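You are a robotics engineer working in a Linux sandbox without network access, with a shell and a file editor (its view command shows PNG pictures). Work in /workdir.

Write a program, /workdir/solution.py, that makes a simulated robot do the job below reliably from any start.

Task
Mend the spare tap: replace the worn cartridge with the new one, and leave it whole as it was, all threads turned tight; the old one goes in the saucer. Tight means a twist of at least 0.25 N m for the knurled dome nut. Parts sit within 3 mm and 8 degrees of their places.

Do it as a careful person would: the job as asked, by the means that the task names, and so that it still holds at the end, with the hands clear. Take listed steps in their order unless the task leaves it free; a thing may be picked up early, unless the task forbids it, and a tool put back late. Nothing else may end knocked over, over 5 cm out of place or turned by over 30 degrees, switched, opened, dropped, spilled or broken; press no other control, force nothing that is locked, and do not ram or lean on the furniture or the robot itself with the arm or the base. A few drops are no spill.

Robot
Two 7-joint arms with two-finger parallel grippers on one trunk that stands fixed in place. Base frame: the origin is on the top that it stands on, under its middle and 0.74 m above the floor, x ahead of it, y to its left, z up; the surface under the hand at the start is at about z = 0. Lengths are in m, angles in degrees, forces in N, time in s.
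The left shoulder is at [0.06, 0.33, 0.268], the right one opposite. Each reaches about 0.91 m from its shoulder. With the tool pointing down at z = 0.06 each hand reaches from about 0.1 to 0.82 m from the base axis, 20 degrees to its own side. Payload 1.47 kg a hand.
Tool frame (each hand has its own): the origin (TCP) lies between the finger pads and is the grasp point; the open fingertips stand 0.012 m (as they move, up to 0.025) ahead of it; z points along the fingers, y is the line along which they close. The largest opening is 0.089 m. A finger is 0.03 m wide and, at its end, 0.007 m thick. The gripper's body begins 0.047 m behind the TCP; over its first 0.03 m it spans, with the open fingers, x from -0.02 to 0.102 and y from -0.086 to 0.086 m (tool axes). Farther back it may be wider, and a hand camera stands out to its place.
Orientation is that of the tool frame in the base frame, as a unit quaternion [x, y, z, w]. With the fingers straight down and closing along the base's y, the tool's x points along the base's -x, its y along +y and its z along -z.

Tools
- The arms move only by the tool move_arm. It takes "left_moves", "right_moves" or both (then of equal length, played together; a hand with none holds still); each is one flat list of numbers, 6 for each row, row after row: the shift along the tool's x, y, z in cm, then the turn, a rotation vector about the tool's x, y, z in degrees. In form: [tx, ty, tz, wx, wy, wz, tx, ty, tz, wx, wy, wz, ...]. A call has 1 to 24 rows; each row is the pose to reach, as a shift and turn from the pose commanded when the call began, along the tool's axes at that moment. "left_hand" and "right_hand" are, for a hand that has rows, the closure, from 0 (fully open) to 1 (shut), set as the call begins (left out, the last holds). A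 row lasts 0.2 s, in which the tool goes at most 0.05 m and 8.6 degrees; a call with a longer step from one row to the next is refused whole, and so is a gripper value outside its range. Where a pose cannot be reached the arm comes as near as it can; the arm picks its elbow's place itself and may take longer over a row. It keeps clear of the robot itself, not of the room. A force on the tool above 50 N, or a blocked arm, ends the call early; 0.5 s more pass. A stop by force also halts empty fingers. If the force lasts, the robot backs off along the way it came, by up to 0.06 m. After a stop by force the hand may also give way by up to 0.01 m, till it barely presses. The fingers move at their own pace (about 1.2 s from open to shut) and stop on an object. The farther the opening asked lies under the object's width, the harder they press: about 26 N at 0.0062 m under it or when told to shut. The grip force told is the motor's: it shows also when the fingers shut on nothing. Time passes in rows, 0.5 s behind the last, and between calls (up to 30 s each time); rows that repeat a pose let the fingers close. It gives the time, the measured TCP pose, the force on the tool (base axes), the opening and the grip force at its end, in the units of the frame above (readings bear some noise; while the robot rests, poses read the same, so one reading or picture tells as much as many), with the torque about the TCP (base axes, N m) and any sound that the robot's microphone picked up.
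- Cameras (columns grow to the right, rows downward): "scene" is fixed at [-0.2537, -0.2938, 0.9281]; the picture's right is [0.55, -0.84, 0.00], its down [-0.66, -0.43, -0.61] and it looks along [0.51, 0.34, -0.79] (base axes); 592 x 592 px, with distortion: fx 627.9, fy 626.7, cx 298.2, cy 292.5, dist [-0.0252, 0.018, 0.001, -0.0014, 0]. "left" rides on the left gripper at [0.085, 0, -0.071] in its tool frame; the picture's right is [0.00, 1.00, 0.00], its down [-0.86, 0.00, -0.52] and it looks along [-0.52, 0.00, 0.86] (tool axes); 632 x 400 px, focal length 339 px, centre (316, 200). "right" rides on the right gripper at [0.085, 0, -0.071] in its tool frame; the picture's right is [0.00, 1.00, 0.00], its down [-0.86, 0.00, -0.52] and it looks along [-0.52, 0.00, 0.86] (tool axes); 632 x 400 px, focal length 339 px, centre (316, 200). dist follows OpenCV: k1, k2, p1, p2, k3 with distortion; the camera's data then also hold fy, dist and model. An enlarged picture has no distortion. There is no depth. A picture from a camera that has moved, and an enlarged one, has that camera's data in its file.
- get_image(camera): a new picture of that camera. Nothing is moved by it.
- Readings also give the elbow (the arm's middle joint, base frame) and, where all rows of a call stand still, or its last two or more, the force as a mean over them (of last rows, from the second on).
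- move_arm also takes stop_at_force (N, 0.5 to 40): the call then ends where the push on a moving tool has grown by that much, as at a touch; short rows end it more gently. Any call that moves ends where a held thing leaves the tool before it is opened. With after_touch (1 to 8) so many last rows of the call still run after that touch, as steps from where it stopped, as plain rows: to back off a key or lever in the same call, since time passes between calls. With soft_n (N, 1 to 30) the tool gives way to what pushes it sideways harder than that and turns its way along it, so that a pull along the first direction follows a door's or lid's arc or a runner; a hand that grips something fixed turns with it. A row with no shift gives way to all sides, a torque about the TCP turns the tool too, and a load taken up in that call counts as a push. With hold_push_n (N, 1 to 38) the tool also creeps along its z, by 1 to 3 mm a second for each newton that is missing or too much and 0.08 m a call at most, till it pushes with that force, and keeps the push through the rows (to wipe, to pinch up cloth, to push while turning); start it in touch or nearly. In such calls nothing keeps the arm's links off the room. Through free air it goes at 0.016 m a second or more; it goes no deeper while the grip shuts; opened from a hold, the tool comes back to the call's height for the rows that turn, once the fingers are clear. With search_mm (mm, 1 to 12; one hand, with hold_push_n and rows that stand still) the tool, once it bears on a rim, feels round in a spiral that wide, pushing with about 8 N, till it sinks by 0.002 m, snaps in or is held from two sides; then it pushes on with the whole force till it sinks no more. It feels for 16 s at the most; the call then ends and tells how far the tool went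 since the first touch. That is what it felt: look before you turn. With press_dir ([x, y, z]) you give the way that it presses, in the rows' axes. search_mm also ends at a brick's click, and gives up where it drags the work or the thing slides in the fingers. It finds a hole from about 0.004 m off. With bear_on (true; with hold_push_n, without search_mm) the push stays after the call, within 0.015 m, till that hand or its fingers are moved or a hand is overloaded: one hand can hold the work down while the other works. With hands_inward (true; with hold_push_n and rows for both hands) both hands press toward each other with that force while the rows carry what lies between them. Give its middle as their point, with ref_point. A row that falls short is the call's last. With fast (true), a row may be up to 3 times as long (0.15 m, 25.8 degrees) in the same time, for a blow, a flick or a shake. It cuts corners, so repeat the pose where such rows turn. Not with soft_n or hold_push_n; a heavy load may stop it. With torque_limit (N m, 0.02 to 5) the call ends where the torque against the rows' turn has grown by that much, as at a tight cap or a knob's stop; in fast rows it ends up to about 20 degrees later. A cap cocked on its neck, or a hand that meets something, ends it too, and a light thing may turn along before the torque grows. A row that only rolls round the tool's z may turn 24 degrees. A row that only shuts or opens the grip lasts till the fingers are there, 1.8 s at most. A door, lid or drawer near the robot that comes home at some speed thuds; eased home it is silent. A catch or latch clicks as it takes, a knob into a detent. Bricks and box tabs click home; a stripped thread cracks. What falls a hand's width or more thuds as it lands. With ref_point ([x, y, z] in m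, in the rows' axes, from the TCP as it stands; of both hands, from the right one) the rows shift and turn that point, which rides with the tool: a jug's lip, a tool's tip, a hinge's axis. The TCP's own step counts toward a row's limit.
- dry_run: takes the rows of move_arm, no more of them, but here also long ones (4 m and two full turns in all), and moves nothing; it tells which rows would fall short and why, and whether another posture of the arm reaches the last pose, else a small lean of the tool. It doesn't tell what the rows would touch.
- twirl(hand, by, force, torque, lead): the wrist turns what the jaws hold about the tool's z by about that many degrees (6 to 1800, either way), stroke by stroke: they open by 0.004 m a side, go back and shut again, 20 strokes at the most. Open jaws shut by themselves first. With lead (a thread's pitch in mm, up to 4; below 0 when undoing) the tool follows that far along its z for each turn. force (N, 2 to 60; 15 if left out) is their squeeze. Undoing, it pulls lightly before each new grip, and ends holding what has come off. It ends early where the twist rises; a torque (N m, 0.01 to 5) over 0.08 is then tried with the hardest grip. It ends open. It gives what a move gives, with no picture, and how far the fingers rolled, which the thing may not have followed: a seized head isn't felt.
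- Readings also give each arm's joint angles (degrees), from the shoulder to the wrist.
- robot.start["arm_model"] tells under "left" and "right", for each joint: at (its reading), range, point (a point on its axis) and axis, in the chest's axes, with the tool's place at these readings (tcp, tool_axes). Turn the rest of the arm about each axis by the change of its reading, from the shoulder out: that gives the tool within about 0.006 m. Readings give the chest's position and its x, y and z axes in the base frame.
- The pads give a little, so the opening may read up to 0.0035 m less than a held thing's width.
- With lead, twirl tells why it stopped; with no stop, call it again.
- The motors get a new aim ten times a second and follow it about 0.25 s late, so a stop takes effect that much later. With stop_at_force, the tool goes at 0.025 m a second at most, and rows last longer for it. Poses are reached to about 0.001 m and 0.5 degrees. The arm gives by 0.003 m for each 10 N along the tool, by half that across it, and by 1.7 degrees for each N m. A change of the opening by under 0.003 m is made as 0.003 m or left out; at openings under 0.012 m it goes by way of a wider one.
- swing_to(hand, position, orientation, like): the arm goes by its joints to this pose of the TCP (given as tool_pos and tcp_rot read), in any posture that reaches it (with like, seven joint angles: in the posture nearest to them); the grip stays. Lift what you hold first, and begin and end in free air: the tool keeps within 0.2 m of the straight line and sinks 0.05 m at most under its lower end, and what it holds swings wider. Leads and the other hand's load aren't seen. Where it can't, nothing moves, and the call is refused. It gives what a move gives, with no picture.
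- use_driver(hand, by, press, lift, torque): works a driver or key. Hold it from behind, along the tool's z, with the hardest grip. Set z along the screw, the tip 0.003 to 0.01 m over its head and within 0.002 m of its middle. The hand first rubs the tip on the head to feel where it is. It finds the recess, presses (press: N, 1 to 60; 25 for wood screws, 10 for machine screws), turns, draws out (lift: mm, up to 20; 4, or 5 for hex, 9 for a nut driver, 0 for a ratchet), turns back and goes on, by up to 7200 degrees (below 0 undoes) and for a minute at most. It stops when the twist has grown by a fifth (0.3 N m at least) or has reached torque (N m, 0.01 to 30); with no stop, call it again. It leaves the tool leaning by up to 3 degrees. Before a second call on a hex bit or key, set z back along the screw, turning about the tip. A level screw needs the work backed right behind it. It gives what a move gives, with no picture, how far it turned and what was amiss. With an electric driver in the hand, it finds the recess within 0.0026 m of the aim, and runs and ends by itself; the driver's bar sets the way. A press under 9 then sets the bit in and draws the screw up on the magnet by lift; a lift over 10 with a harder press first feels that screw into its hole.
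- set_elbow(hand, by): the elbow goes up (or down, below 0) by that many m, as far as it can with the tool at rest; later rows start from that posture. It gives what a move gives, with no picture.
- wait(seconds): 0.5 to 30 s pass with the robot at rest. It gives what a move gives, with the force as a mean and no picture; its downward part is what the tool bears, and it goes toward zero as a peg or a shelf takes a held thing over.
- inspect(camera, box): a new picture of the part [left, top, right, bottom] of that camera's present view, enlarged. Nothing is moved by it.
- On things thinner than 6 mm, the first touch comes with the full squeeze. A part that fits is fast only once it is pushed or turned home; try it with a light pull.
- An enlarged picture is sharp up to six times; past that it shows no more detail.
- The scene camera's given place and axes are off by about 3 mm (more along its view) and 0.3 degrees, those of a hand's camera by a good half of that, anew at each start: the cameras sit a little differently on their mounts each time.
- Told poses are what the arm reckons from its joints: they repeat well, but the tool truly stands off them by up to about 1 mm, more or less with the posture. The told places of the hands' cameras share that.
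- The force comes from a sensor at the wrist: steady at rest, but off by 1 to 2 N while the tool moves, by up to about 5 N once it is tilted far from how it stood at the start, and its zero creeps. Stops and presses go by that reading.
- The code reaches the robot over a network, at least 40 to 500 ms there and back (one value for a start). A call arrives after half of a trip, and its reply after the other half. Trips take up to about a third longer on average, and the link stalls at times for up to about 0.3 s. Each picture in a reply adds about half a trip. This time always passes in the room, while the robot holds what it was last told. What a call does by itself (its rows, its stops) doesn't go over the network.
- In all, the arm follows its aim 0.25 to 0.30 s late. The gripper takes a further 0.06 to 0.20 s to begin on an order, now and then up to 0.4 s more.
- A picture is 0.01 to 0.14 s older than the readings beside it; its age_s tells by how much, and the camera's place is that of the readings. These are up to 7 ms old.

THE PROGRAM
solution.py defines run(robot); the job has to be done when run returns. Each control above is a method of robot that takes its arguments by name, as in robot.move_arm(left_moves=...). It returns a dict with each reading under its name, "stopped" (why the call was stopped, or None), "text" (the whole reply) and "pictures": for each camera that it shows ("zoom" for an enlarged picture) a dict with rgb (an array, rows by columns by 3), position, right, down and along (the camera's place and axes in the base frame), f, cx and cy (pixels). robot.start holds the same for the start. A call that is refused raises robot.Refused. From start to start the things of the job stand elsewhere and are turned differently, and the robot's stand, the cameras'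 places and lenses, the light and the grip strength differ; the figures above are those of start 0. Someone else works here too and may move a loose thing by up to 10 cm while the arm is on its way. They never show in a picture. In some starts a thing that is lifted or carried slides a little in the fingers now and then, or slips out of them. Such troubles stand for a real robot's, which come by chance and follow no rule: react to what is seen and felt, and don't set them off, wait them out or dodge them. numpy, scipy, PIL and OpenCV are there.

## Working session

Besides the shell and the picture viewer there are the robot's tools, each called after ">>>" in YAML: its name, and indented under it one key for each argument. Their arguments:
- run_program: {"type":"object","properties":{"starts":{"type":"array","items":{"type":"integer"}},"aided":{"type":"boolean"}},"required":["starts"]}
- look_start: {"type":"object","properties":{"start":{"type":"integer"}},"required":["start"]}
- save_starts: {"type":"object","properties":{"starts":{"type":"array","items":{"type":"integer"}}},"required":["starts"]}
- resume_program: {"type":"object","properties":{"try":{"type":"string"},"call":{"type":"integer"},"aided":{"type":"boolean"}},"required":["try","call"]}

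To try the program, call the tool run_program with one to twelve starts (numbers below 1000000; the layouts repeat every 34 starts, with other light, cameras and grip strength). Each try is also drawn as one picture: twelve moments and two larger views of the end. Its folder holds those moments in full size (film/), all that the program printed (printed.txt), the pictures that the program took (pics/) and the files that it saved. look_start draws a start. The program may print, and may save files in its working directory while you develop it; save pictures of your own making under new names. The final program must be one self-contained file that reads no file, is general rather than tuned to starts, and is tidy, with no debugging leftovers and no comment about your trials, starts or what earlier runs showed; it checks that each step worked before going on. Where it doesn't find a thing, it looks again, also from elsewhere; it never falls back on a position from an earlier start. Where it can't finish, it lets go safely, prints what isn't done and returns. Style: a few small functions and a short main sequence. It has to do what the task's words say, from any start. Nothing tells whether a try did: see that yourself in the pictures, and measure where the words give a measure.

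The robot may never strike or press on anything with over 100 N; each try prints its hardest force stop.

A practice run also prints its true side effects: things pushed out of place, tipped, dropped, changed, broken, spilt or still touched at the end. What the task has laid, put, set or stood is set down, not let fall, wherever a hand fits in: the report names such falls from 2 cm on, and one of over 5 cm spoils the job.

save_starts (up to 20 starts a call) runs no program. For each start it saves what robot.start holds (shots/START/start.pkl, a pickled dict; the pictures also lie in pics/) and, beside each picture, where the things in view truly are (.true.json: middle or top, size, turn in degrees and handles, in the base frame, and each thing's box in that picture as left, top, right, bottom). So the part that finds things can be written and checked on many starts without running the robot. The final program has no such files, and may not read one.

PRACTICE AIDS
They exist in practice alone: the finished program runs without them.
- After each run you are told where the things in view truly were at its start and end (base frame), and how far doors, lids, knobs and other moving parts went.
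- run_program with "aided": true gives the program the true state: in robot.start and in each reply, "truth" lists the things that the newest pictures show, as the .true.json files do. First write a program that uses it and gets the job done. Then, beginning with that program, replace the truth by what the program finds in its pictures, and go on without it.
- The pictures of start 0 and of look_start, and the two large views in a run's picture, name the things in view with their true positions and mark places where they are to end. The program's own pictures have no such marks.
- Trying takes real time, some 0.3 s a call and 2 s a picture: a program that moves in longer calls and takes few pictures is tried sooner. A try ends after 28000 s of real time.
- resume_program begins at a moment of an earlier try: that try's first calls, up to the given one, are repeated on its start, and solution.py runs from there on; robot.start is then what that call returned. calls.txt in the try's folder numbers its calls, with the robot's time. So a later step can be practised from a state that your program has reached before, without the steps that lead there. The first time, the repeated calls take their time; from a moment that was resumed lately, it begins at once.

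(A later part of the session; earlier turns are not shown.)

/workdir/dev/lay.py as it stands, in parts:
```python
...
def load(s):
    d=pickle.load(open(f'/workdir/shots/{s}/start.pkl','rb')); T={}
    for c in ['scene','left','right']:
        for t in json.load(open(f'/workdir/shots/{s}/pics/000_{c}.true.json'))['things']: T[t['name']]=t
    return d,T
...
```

```bash
cd /workdir && ls runs && ls runs/015_start102 && cat runs/015_start102/log.txt | cut -c1-330 | head -150
```

```text
002_start1
004_start0
005_start0
006_start0
007_start0
008_start0
009_start0
010_start32
011_start0
012_start0
012_start34
013_start68
014_start106
014_start107
014_start120
014_start134
015_start102
calls.txt
film
film.png
log.pkl
log.txt
pics
printed.txt
solution.py
## survey:
1 1.9 move_arm r {'right_hand': 0.8314606741573034} p [ 0.3683 -0.1331  0.3781] yaw 180.0 F [0.  0.  0.2] Tz 0.0 o 0.0147 g 0.0 q [  58  -23  -20  113   -8   88 -140]  
  route right 1 legs; room [[0.059, 0.059], [0.043, 0.041]] 0.1 s
2 3.5 swing_to r  p [ 0.2365 -0.1799  0.4152] yaw -180.0 F [-0.1 -0.5  0.5] Tz -0.03 o 0.0147 g 0.0 q [  58  -26  -24  109   10  119 -139]  
3 dry_run  survey: every row is in reach
4 5.5 move_arm l {'left_hand': 0.8314606741573034} p [0.4155 0.2042 0.3793] yaw -180.0 F [-0.2 -0.1  0.1] Tz 0.0 o 0.0147 g 0.1 q [  87  -33  -47  110  -24   94 -137]  
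  route left 1 legs; room [[0.056, 0.059], [0.034, 0.043]] 0.2 s
5 7.5 swing_to l  p [0.2363 0.1803 0.4148] yaw 179.7 F [ 0.6  1.5 -0.6] Tz 0.1 o 0.0147 g 0.1 q [  36  -23   -8  109   13  121 -147]  
6 dry_run  survey: every row is in reach
7 get_image left survey: 
8 get_image right survey: 
9 get_image scene survey: 
   measured tap left (array([0.1672, 0.0774]), np.float64(89.7)) true (array([0.17 , 0.08 , 0.144]), np.float64(90.0))
10 inspect left survey: 
   measured saucer left (array([ 0.187 , -0.2144]), np.float64(0.0)) true (array([ 0.19, -0.21,  0.  ]), np.float64(0.0))
11 inspect right survey: 
   measured new cartridge right (array([ 0.2394, -0.0634]), np.float64(6.0)) true (array([ 0.2365, -0.0642,  0.    ]), np.float64(6.0))
   tap [0.1675 0.0775 0.    ] 89.96 {'scene': array([0., 0., 0.]), 'left': array([0., 0., 0.]), 'right': array([0., 0., 0.])}
  route right 1 legs; room [[0.058, 0.062], [0.041, 0.052]] 0.2 s
12 13.3 swing_to r  p [ 0.4001 -0.3694  0.4335] yaw 56.6 F [ 0.2 -0.3  0.3] Tz -0.01 o 0.0147 g 0.1 q [-43 -13  30  92   4 112 -69]  
13 16.2 swing_to r  p [ 0.2798 -0.7099  0.4779] yaw -60.0 F [ 0.1  0.2 -0.3] Tz 0.0 o 0.0147 g 0.0 q [-130    0   70   75    0  105    0]  
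## calibrate:
14 17.8 move_arm l {'left_hand': 0.2696629213483146} p [0.2365 0.1804 0.4149] yaw 179.7 F [ 1.   1.4 -0.6] Tz 0.1 o 0.0651 g 0.1 q [  36  -23   -8  109   13  121 -147]  
  route left 1 legs; room [[0.059, 0.053], [0.106, 0.064]] 0.2 s
15 21.2 swing_to l  p [0.1668 0.0773 0.2526] yaw -90.0 F [ 0.5 -0.1  0.1] Tz -0.01 o 0.0651 g 0.0 q [ 57 -41   8 148   6  74 -28]  
16 dry_run  calibrate: every row is in reach
17 24.5 swing_to l  p [0.1672 0.0777 0.2527] yaw 30.1 F [ 0.4 -0.6 -0.1] Tz -0.01 o 0.0651 g 0.0 q [ 54 -42  10 147   7  74  90]  
18 get_image left calibrate: 
19 inspect left calibrate: 
20 28.3 swing_to l  p [0.1675 0.0776 0.2533] yaw -90.3 F [ 0.4 -0.6 -0.1] Tz 0.0 o 0.0651 g 0.1 q [ 56 -41   8 147   6  74 -29]  
21 get_image left calibrate: 
22 inspect left calibrate: 
23 32.1 swing_to l  p [0.1671 0.0776 0.2527] yaw 149.7 F [0.7 0.  0.1] Tz 0.0 o 0.0651 g 0.0 q [  58  -41    7  148    5   74 -148]  
24 get_image left calibrate: 
25 inspect left calibrate: 
26 35.8 swing_to l  p [0.1676 0.0778 0.2532] yaw -90.0 F [ 0.1 -0.2  0.2] Tz -0.01 o 0.0651 g 0.0 q [ 56 -41   9 147   6  74 -29]  
27 38.7 move_arm l {'stop_at_force': 8} p [0.1676 0.0777 0.1979] yaw -90.1 F [0.7 0.4 0.1] Tz 0.0 o 0.0651 g 0.1 q [ 56 -39  10 155   7  64 -30]  
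28 get_image left calibrate: 
29 inspect left calibrate: 
30 40.5 move_arm l  p [0.1676 0.0777 0.2529] yaw -90.1 F [ 0.7 -0.2 -0.3] Tz 0.0 o 0.0651 g 0.0 q [ 56 -42   9 148   6  74 -30]  
   tap [0.1703 0.0812 0.0006] 90.04 {'scene': array([0., 0., 0.]), 'left': array([1.9237, 1.4748, 6.5458]), 'right': array([0., 0., 0.])}
## take_off_handle:
## take_hold:handle
31 41.6 move_arm l {'left_hand': 0.3258426966292135} p [0.1676 0.0777 0.2527] yaw -90.1 F [ 0.8 -0.2 -0.2] Tz 0.0 o 0.0605 g 0.0 q [ 56 -41   9 148   6  74 -30]  
  route left 1 legs; room [[0.053, 0.053], [0.06, 0.062]] 0.2 s
32 42.7 swing_to l  p [0.1702 0.0813 0.2538] yaw -90.1 F [ 0.5 -0.4 -0.4] Tz 0.0 o 0.0605 g 0.0 q [ 55 -42   8 148   6  74 -30]  
33 dry_run  take_hold:handle every row is in reach
34 44.0 move_arm l  p [0.1699 0.0809 0.2186] yaw -90.1 F [ 0.9 -0.3  0.2] Tz 0.01 o 0.0605 g 0.2 q [ 56 -41   9 153   6  68 -30]  
35 46.7 move_arm l {'stop_at_force': 8} p [0.1702 0.081  0.1687] yaw -90.1 F [ 0.5 -0.3 -0.2] Tz 0.01 o 0.0605 g 0.0 q [ 56 -37  10 159   7  58 -30]  
36 48.7 move_arm l {'left_hand': 1.0} p [0.17   0.0811 0.1687] yaw -90.1 F [ 0.3 -0.4  0.1] Tz 0.0 o 0.0423 g 27.8 q [ 56 -38  10 159   7  58 -30]  
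37 get_image left inhand take_hold handle 
   in hand handle true-believed (tool axes, mm) [1.2 0.3 0.6] yaw -0.0 tilt 0
## lift:
38 51.1 move_arm l {'stop_at_force': 20} p [0.1705 0.0811 0.1989] yaw -90.1 F [ 0.6 -0.3 -1.2] Tz -0.01 o 0.0423 g 27.9 q [ 55 -40  10 156   7  64 -30]  heard: pop
39 52.4 move_arm l  p [0.1697 0.0816 0.2534] yaw -90.1 F [ 0.4 -0.1 -1.1] Tz 0.0 o 0.0423 g 27.6 q [ 55 -42   9 148   6  74 -30]  
40 get_image left inhand lift handle 
   in hand handle true-believed (tool axes, mm) [ 1.7 -0.  -0.7] yaw -0.0 tilt 0
## put_aside:
## carry_over:
  route left 1 legs; room [[0.053, 0.052], [0.057, 0.072]] 0.2 s
41 55.0 swing_to l  p [-0.0007 -0.1802  0.1088] yaw -135.1 F [ 0.4 -0.1 -1.6] Tz 0.0 o 0.0423 g 28.1 q [ 80  18  18 116  -7  47 -33]  
42 dry_run  carry_over: every row is in reach
43 get_image left inhand carry_over handle 
   in hand handle true-believed (tool axes, mm) [ 1.9 -0.  -0.3] yaw -0.0 tilt 0
44 59.1 move_arm l {'stop_at_force': 6} p [-0.0005 -0.1801  0.0319] yaw -135.1 F [ 0.   0.2 -1.3] Tz 0.0 o 0.0423 g 27.5 q [ 81  26  16 118 -12  37 -30]  
45 61.6 move_arm l {'stop_at_force': 3} p [-0.0007 -0.1798  0.0242] yaw -135.1 F [ 0.7 -0.1  0.2] Tz 0.0 o 0.0423 g 27.4 q [ 81  28  16 118 -13  36 -30] STOP stopped in row 8 (left hand): the force on the tool changed by as much as was asked; the c 
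46 62.8 move_arm l {'left_hand': 0.3258426966292135} p [-0.0007 -0.1798  0.0241] yaw -135.1 F [ 0.5 -0.3  0.2] Tz 0.0 o 0.0598 g 0.0 q [ 81  28  16 118 -13  36 -29]  
47 64.5 move_arm l  p [-0.     -0.1796  0.1092] yaw -135.1 F [ 0.4 -0.1  0. ] Tz 0.0 o 0.0598 g 0.0 q [ 78  18  20 116  -8  47 -33]  
## take_off_nut:
## take_hold:nut
48 65.8 move_arm l {'left_hand': 0.2247191011235956} p [ 0.0002 -0.1795  0.1092] yaw -135.1 F [ 0.6 -0.2 -0.3] Tz -0.01 o 0.0693 g 0.1 q [ 78  18  20 116  -8  47 -33]  
  route left 1 legs; room [[0.04, 0.053], [0.066, 0.054]] 0.2 s
49 68.2 swing_to l  p [0.1702 0.0819 0.2223] yaw -90.1 F [ 0.4  0.2 -0.1] Tz 0.0 o 0.0693 g 0.1 q [ 58 -41   7 153   5  68 -29]  
50 dry_run  take_hold:nut every row is in reach
51 69.4 move_arm l  p [0.1705 0.0815 0.1877] yaw -90.2 F [ 0.5 -0.2 -0.2] Tz 0.01 o 0.0693 g 0.0 q [ 58 -39   7 157   5  62 -29]  
52 72.0 move_arm l {'stop_at_force': 8} p [0.1706 0.0812 0.1377] yaw -90.2 F [ 0.9 -0.2  0. ] Tz 0.0 o 0.0693 g 0.0 q [ 58 -34   8 163   6  51 -29]  
53 74.3 move_arm l {'left_hand': 1.0} p [0.1702 0.0814 0.1376] yaw -90.2 F [0.4 0.3 1. ] Tz 0.1 o 0.0508 g 27.3 q [ 58 -34   8 163   6  51 -29]  
54 get_image left inhand take_hold nut 
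   in hand nut true-believed (tool axes, mm) [1.2 0.3 0.6] yaw 180.0 tilt 0
55 75.7 move_arm l {'left_hand': 0.2696629213483146} p [0.1702 0.0814 0.1375] yaw -90.2 F [ 0.7 -0.1 -0.2] Tz 0.01 o 0.0644 g 0.0 q [ 58 -34   8 163   6  51 -29]  
56 77.4 move_arm l  p [0.1707 0.081  0.1382] yaw 165.1 F [ 0.4 -0.1 -0.4] Tz 0.0 o 0.0644 g 0.0 q [  78  -34  -13  163   -9   51 -122]  
57 79.4 move_arm l {'left_hand': 1.0} p [0.17   0.0806 0.1381] yaw 164.9 F [-2.3 -5.3  0.3] Tz -0.15 o 0.0522 g 27.3 q [  78  -34  -13  163   -9   51 -122]  
58 82.7 move_arm l  p [0.17   0.0803 0.1395] yaw 105.1 F [-0.9 -2.   2.2] Tz -0.04 o 0.0522 g 27.5 q [ 20 -47  47 160  37  61 141]  
59 83.9 move_arm l {'left_hand': 0.2696629213483146} p [0.1711 0.0811 0.1391] yaw 105.1 F [ 0.5 -0.3  0. ] Tz 0.0 o 0.0651 g 0.1 q [ 20 -47  47 160  37  62 141]  
60 87.0 move_arm l  p [0.1706 0.0811 0.1392] yaw -170.5 F [ 0.1  0.2 -0.2] Tz 0.0 o 0.0651 g 0.0 q [  74  -34   -9  162   -6   51 -100]  
61 89.0 move_arm l {'left_hand': 1.0} p [0.1705 0.0805 0.1402] yaw -170.0 F [ 3.4 -4.  -0.4] Tz -0.03 o 0.0511 g 27.8 q [ 74 -34  -9 162  -6  51 -99]  
62 92.3 move_arm l  p [0.1703 0.0798 0.1413] yaw 130.3 F [-0.8 -2.5  2.9] Tz 0.01 o 0.0511 g 27.1 q [ 15 -51  51 160  42  65 163]  
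63 94.0 move_arm l {'left_hand': 0.2696629213483146} p [0.1703 0.0798 0.1412] yaw 130.6 F [0.7 0.2 0. ] Tz 0.0 o 0.0644 g 0.1 q [ 15 -51  51 160  42  65 163]  
64 97.3 move_arm l  p [0.1698 0.0811 0.1407] yaw -165.2 F [ 0.4  0.2 -0.5] Tz 0.0 o 0.0644 g 0.0 q [ 72 -34  -6 162  -4  52 -96]  
65 99.3 move_arm l {'left_hand': 1.0} p [0.1702 0.0805 0.1412] yaw -164.9 F [ 0.1 -4.9 -0.3] Tz 0.01 o 0.0511 g 27.3 q [ 72 -34  -6 162  -4  52 -96]  
66 102.6 move_arm l  p [0.1703 0.0803 0.1426] yaw 135.1 F [-0.5 -4.9 -0.2] Tz -0.05 o 0.0511 g 27.5 q [ 14 -52  51 159  42  66 167]  
67 103.7 move_arm l {'stop_at_force': 4} p [0.1702 0.0803 0.1426] yaw 135.1 F [ 0.7 -0.8 -0.3] Tz -0.01 o 0.0511 g 27.7 q [ 14 -52  51 159  42  66 167] STOP stopped in row 3 (left hand): the force on the tool changed by as much as was asked; the c 
68 104.6 move_arm l  p [0.1703 0.0802 0.1426] yaw 135.1 F [-0.1 -3.9 -1.3] Tz 0.01 o 0.0511 g 27.0 q [ 14 -52  51 159  42  66 167]  
69 106.3 move_arm l {'left_hand': 0.2696629213483146} p [0.1703 0.0802 0.1426] yaw 135.1 F [ 0.6  0.1 -0.1] Tz -0.01 o 0.0644 g 0.2 q [ 14 -52  51 159  42  66 167]  
70 109.5 move_arm l  p [0.1706 0.0819 0.1426] yaw -165.2 F [ 0.6 -0.1  0.2] Tz 0.0 o 0.0644 g 0.0 q [ 72 -34  -6 162  -4  52 -96]  
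71 111.6 move_arm l {'left_hand': 1.0} p [0.1708 0.0804 0.1432] yaw -164.9 F [ 0.3 -7.3 -0.2] Tz 0.0 o 0.0522 g 27.3 q [ 72 -34  -6 162  -4  52 -96]  
72 114.8 move_arm l  p [0.1704 0.08   0.1448] yaw 134.8 F [ 1.7 -6.1 -0.2] Tz 0.0 o 0.0522 g 27.4 q [ 14 -52  51 159  42  67 167]  
73 116.2 move_arm l {'stop_at_force': 4} p [0.1705 0.0801 0.1463] yaw 134.9 F [ 0.6 -5.8 -2.8] Tz -0.01 o 0.0522 g 27.2 q [ 14 -52  51 159  42  67 166] STOP stopped in row 4 (left hand): the force on the tool changed by as much as was asked; the c 
74 117.0 move_arm l  p [0.1707 0.0802 0.1461] yaw 134.8 F [-0.7 -6.6  1.4] Tz -0.02 o 0.0522 g 27.3 q [ 14 -52  51 159  42  67 166]  
75 119.1 move_arm l {'left_hand': 0.2696629213483146} p [0.1706 0.0801 0.1459] yaw 135.0 F [ 0.8  0.3 -0.2] Tz -0.01 o 0.0651 g 0.2 q [ 14 -52  51 159  42  67 166]  
76 122.4 move_arm l  p [0.1701 0.0833 0.1459] yaw -164.9 F [ 0.9 -0.3  0.3] Tz -0.01 o 0.0651 g 0.1 q [ 72 -35  -6 162  -5  54 -95]  
77 124.5 move_arm l {'left_hand': 1.0} p [0.1712 0.0813 0.1474] yaw -165.1 F [ 1.5 -4.2  1.7] Tz 0.0 o 0.0514 g 27.3 q [ 72 -35  -7 162  -4  53 -96]  
78 127.7 move_arm l  p [0.1698 0.0811 0.1479] yaw 135.1 F [-1. -6.  0.] Tz 0.0 o 0.0511 g 26.1 q [ 13 -53  51 158  42  68 166]  
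79 129.2 move_arm l {'stop_at_force': 4} p [0.1699 0.0815 0.1499] yaw 135.3 F [ 0.1 -4.5 -1.8] Tz 0.01 o 0.0511 g 25.7 q [ 13 -53  51 158  42  68 166] STOP stopped in row 4 (left hand): the force on the tool changed by as much as was asked; the c 
80 130.1 move_arm l  p [0.17   0.081  0.1479] yaw 134.9 F [-1.6 -5.4 -0.5] Tz 0.0 o 0.0511 g 26.3 q [ 13 -53  51 158  42  68 166]  
81 131.8 move_arm l {'left_hand': 0.2696629213483146} p [0.17   0.081  0.1479] yaw 135.0 F [ 1.  -0.2 -0.5] Tz 0.0 o 0.0644 g 0.0 q [ 13 -53  51 158  42  68 166]  
82 135.0 move_arm l  p [0.1705 0.083  0.1479] yaw -165.3 F [ 0.5  0.1 -0.2] Tz 0.0 o 0.0644 g 0.1 q [ 72 -35  -7 162  -5  54 -96]  
83 137.1 move_arm l {'left_hand': 1.0} p [0.1709 0.0812 0.1495] yaw -165.2 F [ 1.1 -4.7  0.1] Tz 0.01 o 0.0514 g 27.3 q [ 72 -35  -7 162  -5  53 -96]  
84 140.4 move_arm l  p [0.1704 0.0803 0.15  ] yaw 134.7 F [ 0.4 -6.6 -0.4] Tz -0.01 o 0.0514 g 26.9 q [ 13 -53  51 158  42  68 166]  
85 141.8 move_arm l {'stop_at_force': 4} p [0.1707 0.0807 0.1515] yaw 134.7 F [ 0.5 -3.4 -0.9] Tz 0.0 o 0.0514 g 27.8 q [ 14 -54  50 158  42  68 166] STOP stopped in row 4 (left hand): the force on the tool changed by as much as was asked; the c 
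86 142.6 move_arm l  p [0.1703 0.0807 0.1504] yaw 135.1 F [ 1.6 -5.3 -0.3] Tz 0.0 o 0.0514 g 27.5 q [ 13 -53  51 158  42  68 166]  
87 144.3 move_arm l {'left_hand': 0.2696629213483146} p [0.1703 0.0807 0.1503] yaw 135.1 F [ 0.4  0.  -0.1] Tz 0.0 o 0.0651 g 0.1 q [ 13 -53  51 158  42  68 166]  
88 147.6 move_arm l  p [0.1697 0.0836 0.1499] yaw -164.9 F [ 0.6  0.2 -0.1] Tz -0.01 o 0.0651 g 0.1 q [ 72 -36  -6 162  -5  54 -95]  
89 149.6 move_arm l {'left_hand': 1.0} p [0.1708 0.0811 0.1517] yaw -165.1 F [ 1.3 -4.2 -0.2] Tz -0.01 o 0.0522 g 28.2 q [ 72 -35  -7 161  -4  54 -96]  
90 153.1 move_arm l  p [0.1705 0.0803 0.1524] yaw 135.0 F [ 0.7 -6.9 -0.1] Tz 0.01 o 0.0522 g 27.5 q [ 13 -54  51 158  42  69 166]  
91 154.5 move_arm l {'stop_at_force': 4} p [0.1697 0.0817 0.154 ] yaw 135.1 F [ 0.8 -4.6 -1.7] Tz 0.02 o 0.0522 g 27.7 q [ 13 -54  50 158  42  70 166] STOP stopped in row 4 (left hand): the force on the tool changed by as much as was asked; the c 
92 155.3 move_arm l  p [0.1701 0.0811 0.1534] yaw 135.0 F [-2.7 -3.8  2.4] Tz -0.01 o 0.0522 g 27.8 q [ 13 -54  50 158  42  69 166]  
93 157.0 move_arm l {'left_hand': 0.2696629213483146} p [0.17   0.0811 0.1533] yaw 135.0 F [0.4 0.2 0.3] Tz 0.0 o 0.0651 g 0.0 q [ 13 -53  50 158  42  69 166]  
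94 160.3 move_arm l  p [0.1706 0.0833 0.1536] yaw -165.2 F [ 0.5  0.  -0.2] Tz 0.0 o 0.0651 g 0.0 q [ 72 -36  -7 161  -5  55 -95]  
95 162.3 move_arm l {'left_hand': 1.0} p [0.1711 0.0812 0.1553] yaw -164.9 F [ 3.2 -2.   2.4] Tz 0.0 o 0.0511 g 27.4 q [ 72 -36  -7 161  -5  55 -95]  
96 165.6 move_arm l  p [0.1707 0.0803 0.1558] yaw 135.4 F [ 0.6 -6.6  0.6] Tz -0.01 o 0.0511 g 27.5 q [ 13 -54  50 158  42  70 166]  
97 167.1 move_arm l {'stop_at_force': 4} p [0.1705 0.0811 0.1578] yaw 135.5 F [-1.7 -1.8  1.6] Tz -0.02 o 0.0511 g 27.6 q [ 12 -54  50 157  41  70 166] STOP stopped in row 4 (left hand): the force on the tool changed by as much as was asked; the c 
98 168.0 move_arm l  p [0.1706 0.0809 0.1574] yaw 135.0 F [-1.9 -2.4  6.1] Tz 0.01 o 0.0511 g 27.4 q [ 13 -54  50 158  41  70 166]  
99 169.7 move_arm l {'left_hand': 0.2696629213483146} p [0.1706 0.0809 0.1574] yaw 135.2 F [ 0.9 -0.1 -0.2] Tz -0.01 o 0.0648 g 0.1 q [ 13 -54  50 158  41  70 166]  
100 173.0 move_arm l  p [0.1706 0.0823 0.157 ] yaw -165.3 F [ 1.  -0.2  0.1] Tz 0.0 o 0.0648 g 0.0 q [ 73 -36  -7 161  -5  55 -95]  
101 175.0 move_arm l {'left_hand': 1.0} p [0.171  0.0813 0.1584] yaw -165.2 F [-0.3 -2.8  0.4] Tz 0.0 o 0.0522 g 26.8 q [ 73 -36  -7 161  -5  55 -95]  
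102 178.3 move_arm l  p [0.1704 0.0804 0.1598] yaw 135.1 F [-0.9 -4.7  3.4] Tz -0.01 o 0.0514 g 26.9 q [ 12 -55  50 157  42  71 166]  
103 180.2 move_arm l {'stop_at_force': 4} p [0.1707 0.0824 0.166 ] yaw 134.7 F [ 1.1  0.2 -0.9] Tz 0.0 o 0.0511 g 26.0 q [ 13 -56  49 157  41  72 165]  
## lift:
104 182.4 move_arm l {'stop_at_force': 20} p [0.1712 0.084  0.1957] yaw 134.7 F [ 0.7  0.  -0.9] Tz -0.01 o 0.0511 g 26.3 q [ 12 -57  45 154  37  77 166]  
105 183.7 move_arm l  p [0.1707 0.084  0.2509] yaw 134.7 F [ 0.7  0.  -0.6] Tz 0.0 o 0.0511 g 26.3 q [  8 -60  41 146  34  87 164]  
106 get_image left inhand lift nut 
   in hand nut true-believed (tool axes, mm) [-0.3 -0.2 19.9] yaw -39.7 tilt 5
## put_aside:
## carry_over:
  route FAILED left [  8. -60.  41. 146.  34.  87. 164.] [  65.   70.  -35.   32. -147.  -83.    3.] [[0.044, 0.038], [0.039, 0.048]] 2.7 s
  route FAILED left [  8. -60.  41. 146.  34.  87. 164.] [  68.   71.  -46.   34. -137.  -85.   89.] [[0.044, 0.037], [0.039, 0.049]] 3.0 s
  route FAILED left [  8. -60.  41. 146.  34.  87. 164.] [  63.   69.  -22.   31. -159.  -83.   96.] [[0.044, 0.038], [0.039, 0.032]] 3.1 s
  route FAILED left [  8. -60.  41. 146.  34.  87. 164.] [  70.   73.  -58.   36. -126.  -87.  131.] [[0.044, 0.036], [0.039, 0.046]] 2.9 s
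  route left 2 legs; room [[0.044, 0.046], [0.039, 0.018]] 0.3 s
107 197.8 swing_to l  p [ 0.3783 -0.1819  0.4063] yaw 119.7 F [ 1.2 -0.2 -3. ] Tz -0.14 o 0.0511 g 26.5 q [-35 -37  72 111  75  51 128]  
108 199.4 swing_to l  p [ 0.3607 -0.1495  0.1075] yaw 90.2 F [ 0.6 -0.6 -1.1] Tz 0.0 o 0.0508 g 24.9 q [-67 -57 105  99  58  73 114]  
109 dry_run  carry_over: every row is in reach
110 get_image left inhand carry_over nut 
   in hand nut true-believed (tool axes, mm) [-0.6 -0.6 21.5] yaw -42.2 tilt 5
111 203.3 move_arm l {'stop_at_force': 6} p [ 0.3606 -0.1506  0.0436] yaw 90.2 F [0.4 0.3 0.2] Tz 0.0 o 0.0508 g 25.4 q [-69 -62 110 100  64  67 112] STOP stopped in row 4 (left hand): the force on the tool changed by as much as was asked; the c 
112 204.7 move_arm l  p [ 0.3583 -0.1498  0.1084] yaw 90.2 F [ 0.6 -0.1 -1.1] Tz 0.0 o 0.0508 g 25.4 q [-66 -57 104  99  58  73 114]  
## carry_over:
  route FAILED left [-66. -57. 104.  99.  58.  73. 114.] [-51. -30.  17. 165.  12.  44. 135.] [[0.045, 0.057], [0.018, 0.071]] 1.6 s
  route FAILED left [-66. -57. 104.  99.  58.  73. 114.] [-36. -29.  -0. 165.  -0.  44.  99.] [[0.045, 0.058], [0.018, 0.071]] 1.9 s
```

View /workdir/start0/pics/000_scene.png

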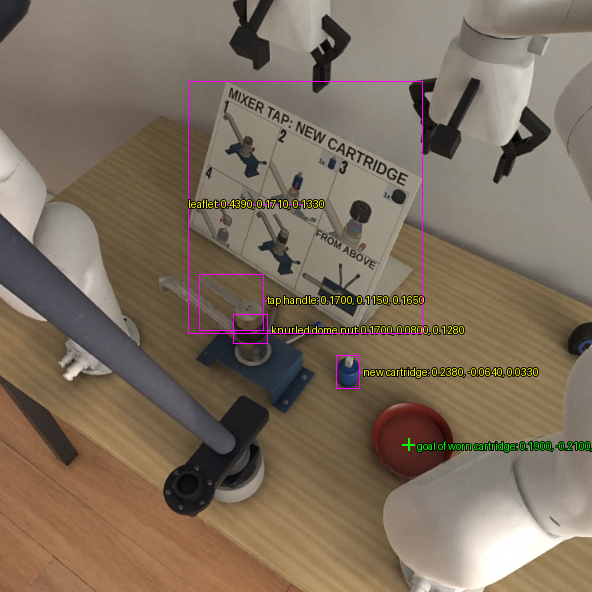

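```bash
cd /workdir && cat dev/lay.py dev/data.py dev/fake.py && python3 - <<'E'
import pickle,numpy as np
d=pickle.load(open('runs/015_start102/log.pkl','rb'))
print(d['start']['arm_model']['left']['range'])
print(d['start'].keys())
print([t for t in d['start']['truth']])
E
tail -30 runs/015_start102/printed.txt | cut -c1-200
```

```text
import pickle, json, numpy as np
def load(s):
    d=pickle.load(open(f'/workdir/shots/{s}/start.pkl','rb')); T={}
    for c in ['scene','left','right']:
        for t in json.load(open(f'/workdir/shots/{s}/pics/000_{c}.true.json'))['things']: T[t['name']]=t
    return d,T
if __name__=='__main__':
    for s in range(34):
        d,T=load(s)
        g=lambda n:(T[n].get('centre') or T[n].get('top'))[:2]+[T[n]['yaw']] if n in T else None
        print(s,'nut',g('knurled dome nut'),'new',g('new cartridge'),'sau',g('scrap tray'),'leaf',g('leaflet'),[n for n in T if n not in('knurled dome nut','new cartridge','scrap tray','leaflet','tap handle')], np.round(d['left_tool_pos'],2), np.round(d['right_tool_pos'],2))
import sys, pickle, glob, os, json, numpy as np, cv2
sys.path.insert(0,'/workdir')
import solution as S
np.set_printoptions(precision=3, suppress=True, linewidth=200)
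def entries(run):
    """log entries with pictures attached"""
    L=pickle.load(open(run+'/log.pkl','rb')); files=sorted(f for f in glob.glob(run+'/pics/*.png') if not os.path.basename(f).startswith('000'))
    k=0
    for e in L['log']:
        for c,p in e.get('pics',{}).items():
            if k<len(files): p['file']=files[k]
            k+=1
    return L['log']
def data(e):
    c,p=next(iter(e['pics'].items())); return dict(p,rgb=cv2.imread(p['file'])[:,:,::-1])
def shots(pattern,tag=None):
    for run in sorted(glob.glob('/workdir/runs/'+pattern)):
        if os.path.exists(run+'/log.pkl'):
            for e in entries(run):
                if e.get('pics') and (tag is None or e['tag']==tag): yield os.path.basename(run),e
import sys, time, numpy as np
sys.path.insert(0,'/workdir/dev'); sys.path.insert(0,'/workdir')
from lay import load
import solution as S
from scipy.spatial.transform import Rotation as Rot
class Fake:
    class Refused(Exception): pass
    def __init__(s,n):
        s.start,T=load(n); s.start['truth']=list(T.values()); s.st=dict(s.start); s.t=0; s.swings=0
        s.ch={h:S.Chain(s.start['arm_model'][h],np.array(s.start['chest position'])) for h in ('left','right')}
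    def put(s,h,q):
        P=s.ch[h].poses(q[None])[0]
        s.st[h+'_joint angles']=np.degrees(q); s.st[h+'_tool_pos']=P[:3,3]; s.st[h+'_tcp_rot']=Rot.from_matrix(P[:3,:3]).as_quat()
    def rep(s,**k): return {**s.st,'text':'ok','stopped':None,'pictures':{},'time_s':s.t,**k}
    def swing_to(s,hand,position,orientation,like):
        s.t+=1+abs(np.array(like)-s.st[hand+'_joint angles']).max()/45; s.swings+=1
        s.put(hand,np.radians(like)); return s.rep()
    def dry_run(s,**k): return s.rep()
    def move_arm(s,**k):
        for h in ('left','right'):
            if h+'_moves' in k:
                q=np.radians([s.st[h+'_joint angles']]); P=s.ch[h].poses(q)[0]
                for r in np.reshape(k[h+'_moves'],(-1,6)):
                    if not r[:5].any(): 
                        q0=np.radians([s.st[h+'_joint angles']]); q=q0+np.radians(r[5])*np.eye(7)[6]*np.sign(s.ch[h].axis[6]@s.ch[h].tool[:3,2])
                    else: q,ok=s.ch[h].solve(P@S.frame(r[:3]/100,Rot.from_rotvec(r[3:],degrees=True).as_matrix()),q,8)
                    s.t+=0.2
                s.put(h,q[0]); s.t+=0.6
            if h+'_hand' in k: s.st[h+'_opening']=0.089*(1-k[h+'_hand'])
        return s.rep()
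    def get_image(s,camera): return s.rep(pictures={camera:s.start['pictures'][camera]})
    def inspect(s,camera,box): return s.rep(pictures={'zoom':s.start['pictures'][camera]})
if __name__=='__main__':
    import os; os.makedirs('/tmp/fake',exist_ok=True); os.chdir('/tmp/fake')
    for n in map(int,sys.argv[1:]):
        f=Fake(n); print('--',n,end=' '); S.run(f); print('   swings',f.swings,[t for t in S.TEXT if t.startswith(('left','right'))])
[[-175.0, 175.0], [-116.0, 118.0], [-175.0, 175.0], [-3.0, 181.0], [-175.0, 175.0], [-95.0, 178.0], [-175.0, 175.0]]
dict_keys(['stopped', 'text', 'time_s', 'left_tool_pos', 'left_tcp_rot', 'left_wrist_force', 'left_torque', 'left_opening', 'left_grip_force', 'left_joint angles', 'left_elbow', 'right_tool_pos', 'right_tcp_rot', 'right_wrist_force', 'right_torque', 'right_opening', 'right_grip_force', 'right_joint angles', 'right_elbow', 'chest position', 'chest axes', 'truth', 'arm_model'])
[{'name': 'new cartridge', 'centre': [0.238, -0.064, 0.033], 'size': [0.035, 0.038, 0.065], 'yaw': 96.0, 'tilt': 0, 'foot_top_z': [0.0, 0.065]}, {'name': 'knurled dome nut', 'centre': [0.17, 0.08, 0.128], 'size': [0.051, 0.051, 0.029], 'yaw': -90.0, 'tilt': 0, 'foot_top_z': [0.114, 0.143]}, {'name': 'tap handle', 'centre': [0.17, 0.115, 0.165], 'size': [0.112, 0.042, 0.042], 'yaw': -90.0, 'tilt': 0, 'foot_top_z': [0.144, 0.186]}, {'name': 'scrap tray', 'top': [0.19, -0.21, 0.004], 'size': [0.082, 0.082], 'yaw': -90.0}, {'name': 'leaflet', 'centre': [0.439, 0.171, 0.133], 'size': [0.42, 0.193, 0.265], 'yaw': -95.0, 'tilt': 0, 'foot_top_z': [0.0, 0.265]}, {'name': 'saucer', 'centre': [0.19, -0.21, 0.012], 'size': [0.128, 0.125, 0.023], 'yaw': -90.0, 'tilt': 0, 'foot_top_z': [0.0, 0.023]}]
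Traceback (most recent call last):
  File "solution.py", line 1003, in run
    _run(robot)
    ~~~~^^^^^^^
  File "solution.py", line 915, in run
    step(arm)
    ~~~~^^^^^
  File "solution.py", line 975, in inner
    try: return fn(*a, **k)
                ~~^^^^^^^^^
  File "solution.py", line 848, in take_off_nut
    return put_aside(arm)
  File "solution.py", line 975, in inner
    try: return fn(*a, **k)
                ~~^^^^^^^^^
  File "solution.py", line 800, in put_aside
    raise Trouble(f"there is no free spot for the {arm.holds}")
<run_path>.Trouble: there is no free spot for the nut

calls 141 sim 259.2 cpu 29
```

```bash
cd /workdir && ls; ls shots | wc -l; cd dev && python3 - <<'E'
exec(open('lay.py').read())
E
cat x1.py | head -50
```

```text
__pycache__
dev
mk.sh
mont.py
pics
runs
shots
solution.py
start0
34
0 nut [0.17, 0.08, -90.0] new [0.238, -0.064, 96.0] sau [0.19, -0.21, -90.0] leaf [0.439, 0.171, -95.0] [] [0.37 0.13 0.45] [ 0.37 -0.13  0.42]
1 nut [0.17, 0.08, -90.0] new [0.048, 0.129, 2.0] sau [0.166, -0.138, 97.0] leaf [0.437, 0.176, -81.0] ['saucer'] [0.39 0.41 0.36] [ 0.32 -0.04  0.4 ]
2 nut [0.17, 0.18, -90.0] new [0.075, -0.079, 18.0] sau [0.19, -0.11, -90.0] leaf [0.421, 0.204, -85.0] ['saucer'] [0.38 0.47 0.44] [0.39 0.06 0.34]
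3 nut [0.17, 0.13, -90.0] new None sau [0.19, -0.021, -46.0] leaf [0.455, 0.174, -90.0] ['saucer'] [0.33 0.32 0.39] [0.39 0.01 0.4 ]
4 nut [0.17, 0.08, -90.0] new [0.091, -0.04, 103.0] sau [0.19, -0.21, -90.0] leaf [0.466, 0.194, -90.0] [] [0.35 0.17 0.44] [ 0.36 -0.16  0.47]
5 nut [0.17, 0.08, -90.0] new [0.014, -0.1, 91.0] sau None leaf [0.456, -0.005, -100.0] ['saucer'] [0.37 0.11 0.38] [ 0.35 -0.18  0.41]
6 nut [0.17, 0.08, -90.0] new [0.127, -0.074, 130.0] sau [0.19, -0.21, -90.0] leaf [0.428, 0.035, -85.0] [] [0.37 0.12 0.46] [ 0.36 -0.14  0.46]
7 nut [0.17, 0.08, -90.0] new [0.111, -0.04, 46.0] sau None leaf [0.481, 0.131, -96.0] ['tape measure'] [0.36 0.14 0.39] [ 0.36 -0.15  0.37]
8 nut [0.17, 0.13, -90.0] new [0.039, 0.094, -101.0] sau [0.19, -0.16, -90.0] leaf [0.429, 0.096, -100.0] [] [0.28 0.27 0.43] [0.32 0.03 0.46]
9 nut [0.17, -0.02, -90.0] new [0.005, -0.125, -60.0] sau None leaf [0.464, -0.054, -100.0] ['saucer', 'tape measure'] [0.39 0.   0.39] [ 0.34 -0.31  0.4 ]
10 nut [0.17, 0.08, -90.0] new [0.043, -0.111, -139.0] sau [0.172, -0.104, -21.0] leaf [0.404, 0.155, -81.0] ['saucer'] [0.34 0.2  0.39] [ 0.37 -0.13  0.38]
11 nut [0.17, 0.08, -90.0] new [0.109, -0.061, 48.0] sau None leaf [0.43, -0.032, -94.0] [] [0.37 0.14 0.37] [ 0.36 -0.16  0.44]
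12 nut [0.17, 0.08, -90.0] new [0.263, -0.022, 152.0] sau [0.19, -0.21, -90.0] leaf [0.479, 0.085, -97.0] ['saucer'] [0.35 0.17 0.45] [ 0.36 -0.16  0.39]
13 nut [0.17, 0.08, -90.0] new None sau [0.19, -0.21, -90.0] leaf [0.45, 0.003, -86.0] [] [0.34 0.31 0.39] [ 0.46 -0.07  0.44]
14 nut [0.17, 0.13, -90.0] new [0.195, -0.036, -95.0] sau None leaf [0.478, 0.199, -95.0] [] [0.34 0.31 0.38] [ 0.39 -0.01  0.43]
15 nut [0.13, 0.02, 90.0] new [0.29, 0.127, 101.0] sau [0.241, 0.292, -139.0] leaf None [] [0.4  0.48 0.42] [0.39 0.01 0.4 ]
16 nut [0.17, 0.08, -90.0] new [0.076, -0.108, -99.0] sau None leaf [0.445, -0.018, -93.0] ['saucer'] [0.35 0.17 0.44] [ 0.36 -0.16  0.39]
17 nut [0.17, 0.08, -90.0] new [0.194, -0.106, 155.0] sau None leaf [0.406, -0.019, -100.0] ['saucer'] [0.36 0.16 0.37] [ 0.36 -0.15  0.4 ]
18 nut [0.08, 0.17, 90.0] new [0.245, 0.303, -146.0] sau [0.06, 0.46, 90.0] leaf None [] [0.27 0.29 0.46] [0.39 0.02 0.42]
19 nut [0.17, 0.18, -90.0] new [0.029, -0.141, 135.0] sau [0.185, 0.016, 13.0] leaf [0.418, 0.152, -101.0] ['saucer'] [0.46 0.49 0.4 ] [0.31 0.06 0.42]
20 nut [0.17, 0.18, -90.0] new [0.236, 0.121, -94.0] sau None leaf [0.428, 0.278, -94.0] [] [0.43 0.5  0.4 ] [0.32 0.06 0.42]
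21 nut [0.17, 0.08, -90.0] new [0.225, -0.056, -149.0] sau [0.19, -0.21, -90.0] leaf [0.451, 0.062, -87.0] [] [0.34 0.19 0.46] [ 0.36 -0.14  0.43]
22 nut [0.17, 0.08, -90.0] new [0.267, -0.04, -173.0] sau None leaf [0.469, 0.062, -100.0] [] [0.35 0.17 0.42] [ 0.37 -0.13  0.46]
23 nut [0.17, 0.13, -90.0] new [0.187, -0.02, -23.0] sau [0.101, -0.146, -101.0] leaf [0.434, 0.103, -106.0] [] [0.29 0.27 0.46] [ 0.32 -0.01  0.46]
24 nut [0.17, 0.08, -90.0] new [0.042, -0.085, -112.0] sau [0.167, -0.129, 83.0] leaf [0.472, -0.022, -86.0] ['saucer'] [0.34 0.19 0.41] [ 0.38 -0.08  0.36]
25 nut [0.17, 0.08, -90.0] new [0.089, -0.197, 145.0] sau [0.206, -0.072, 178.0] leaf [0.424, 0.12, -98.0] [] [0.35 0.18 0.37] [ 0.35 -0.17  0.44]
26 nut [0.17, 0.18, -90.0] new [0.076, 0.147, 22.0] sau [0.19, -0.11, -90.0] leaf [0.422, 0.215, -83.0] [] [0.35 0.47 0.43] [0.32 0.01 0.46]
27 nut [0.17, 0.18, -90.0] new [0.12, -0.177, 49.0] sau [0.171, 0.004, -176.0] leaf [0.447, 0.255, -74.0] [] [0.35 0.41 0.4 ] [0.32 0.03 0.47]
28 nut [0.17, 0.08, -90.0] new [0.232, -0.066, -21.0] sau [0.106, -0.184, 172.0] leaf [0.46, -0.015, -101.0] [] [0.36 0.15 0.41] [ 0.38 -0.1   0.46]
29 nut [0.17, 0.08, -90.0] new [0.134, -0.094, 166.0] sau [0.19, -0.21, -90.0] leaf [0.437, 0.181, -86.0] [] [0.37 0.12 0.4 ] [ 0.35 -0.17  0.45]
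30 nut [0.17, 0.08, -90.0] new [0.183, -0.056, 136.0] sau [0.091, -0.189, -102.0] leaf [0.42, -0.028, -99.0] [] [0.34 0.19 0.4 ] [ 0.38 -0.1   0.36]
31 nut [0.08, 0.17, 90.0] new [0.18, 0.292, -117.0] sau [0.06, 0.46, 90.0] leaf None [] [0.38 0.49 0.43] [0.32 0.02 0.44]
32 nut [0.17, 0.08, -90.0] new [0.103, -0.228, -48.0] sau [0.202, -0.086, 44.0] leaf [0.456, 0.027, -77.0] ['saucer'] [0.35 0.17 0.45] [ 0.37 -0.13  0.41]
33 nut [0.17, 0.08, -90.0] new [0.164, -0.082, 112.0] sau None leaf [0.422, 0.032, -104.0] ['saucer'] [0.37 0.13 0.39] [ 0.35 -0.18  0.4 ]
def learn(bench):
    for name in ('handle','nut','saucer','new cartridge'):
        p=true_place(bench,name)
        if p is not None: bench.places[name]=p
    if 'handle' in bench.places: bench.places['tap']=bench.places['handle']@up(-0.144)
    for t in bench.state.get('truth') or []:
        if t['name']=='leaflet':
            local=apply(inv(standing(*t['centre'],t['yaw'])),CELLS)
            bench.leaf=(abs(local[...,0])<t['size'][0]/2)&(abs(local[...,1])<t['size'][1]/2)
def run(robot):
    bench=Bench(robot); bench.leaf=CELLS[...,0]<-0.1; learn(bench)
    right,left=bench.arms
    for arm,y in sorted([(left,0.18),(right,-0.18)],key=lambda a:abs(a[0].pose[1,3])):
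        try: look_down(arm,0.2,y)
        except Blocked as e: print('blocked',arm.side,e); late=(arm,y)
    for arm,y in [(left,0.18),(right,-0.18)]:
        if abs(arm.pose[1,3]-y)>0.01: look_down(arm,0.2,y)
    TAG[0]='survey'; views={}
    for c in ('scene','left','right'):
        views[c]=bench.picture(c); learn(bench)
    tap=bench.places['tap']; TAG[0]='hub far'
    bench.zoom('left',views['left'],apply(tap,(0,0,0.171)),0.04)
    bench.open=ndimage.distance_transform_edt(~bench.leaf)*CELL
    def cost(arm):
        other=[a for a in bench.arms if a is not arm][0]
        keep=bench.state[other.side+'_joint angles']; bench.state[other.side+'_joint angles']=np.degrees(PARKED)
        c=[]
        for name in ('handle','nut','new cartridge'):
            if name in bench.places:
                p=arm.postures([bench.places[name]@g for g in PARTS[name].grips],PARTS[name].width+0.02)
                c.append(round(float(p[0][0]),1) if p else 99)
        bench.state[other.side+'_joint angles']=keep
        note(arm.side,c); return sum(c[:2])+min(c[-1],15)
    main,other=sorted(bench.arms,key=cost)
    other.travel(PARKED); main.jaws(0.065)
    main.approach([bench.places['handle']@g for g in PARTS['handle'].grips],0.065)
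    lo,hi=main.free_roll(0.065); note('roll',lo,hi); print(main.side,'roll',lo,hi)
    TAG[0]='hub'; v=bench.picture(main.side); bench.zoom(main.side,v,apply(tap,(0,0,0.171)),0.015)
    for r in (max(lo,-90),min(hi,90)-max(lo,-90),-min(hi,90)):
        main.roll(r)
    if 'new cartridge' in bench.places:
        c=bench.places['new cartridge']; main.jaws(0.03)
        try:
            k=main.approach([c@g for g in CARTRIDGE.grips],0.03); print('grip',k)
            TAG[0]='cart'; v=bench.picture(main.side); bench.zoom(main.side,v,apply(c,(0,0,0.03)),0.04)
        except Blocked as e: print('cart',e)
    else: print('no cart')
```

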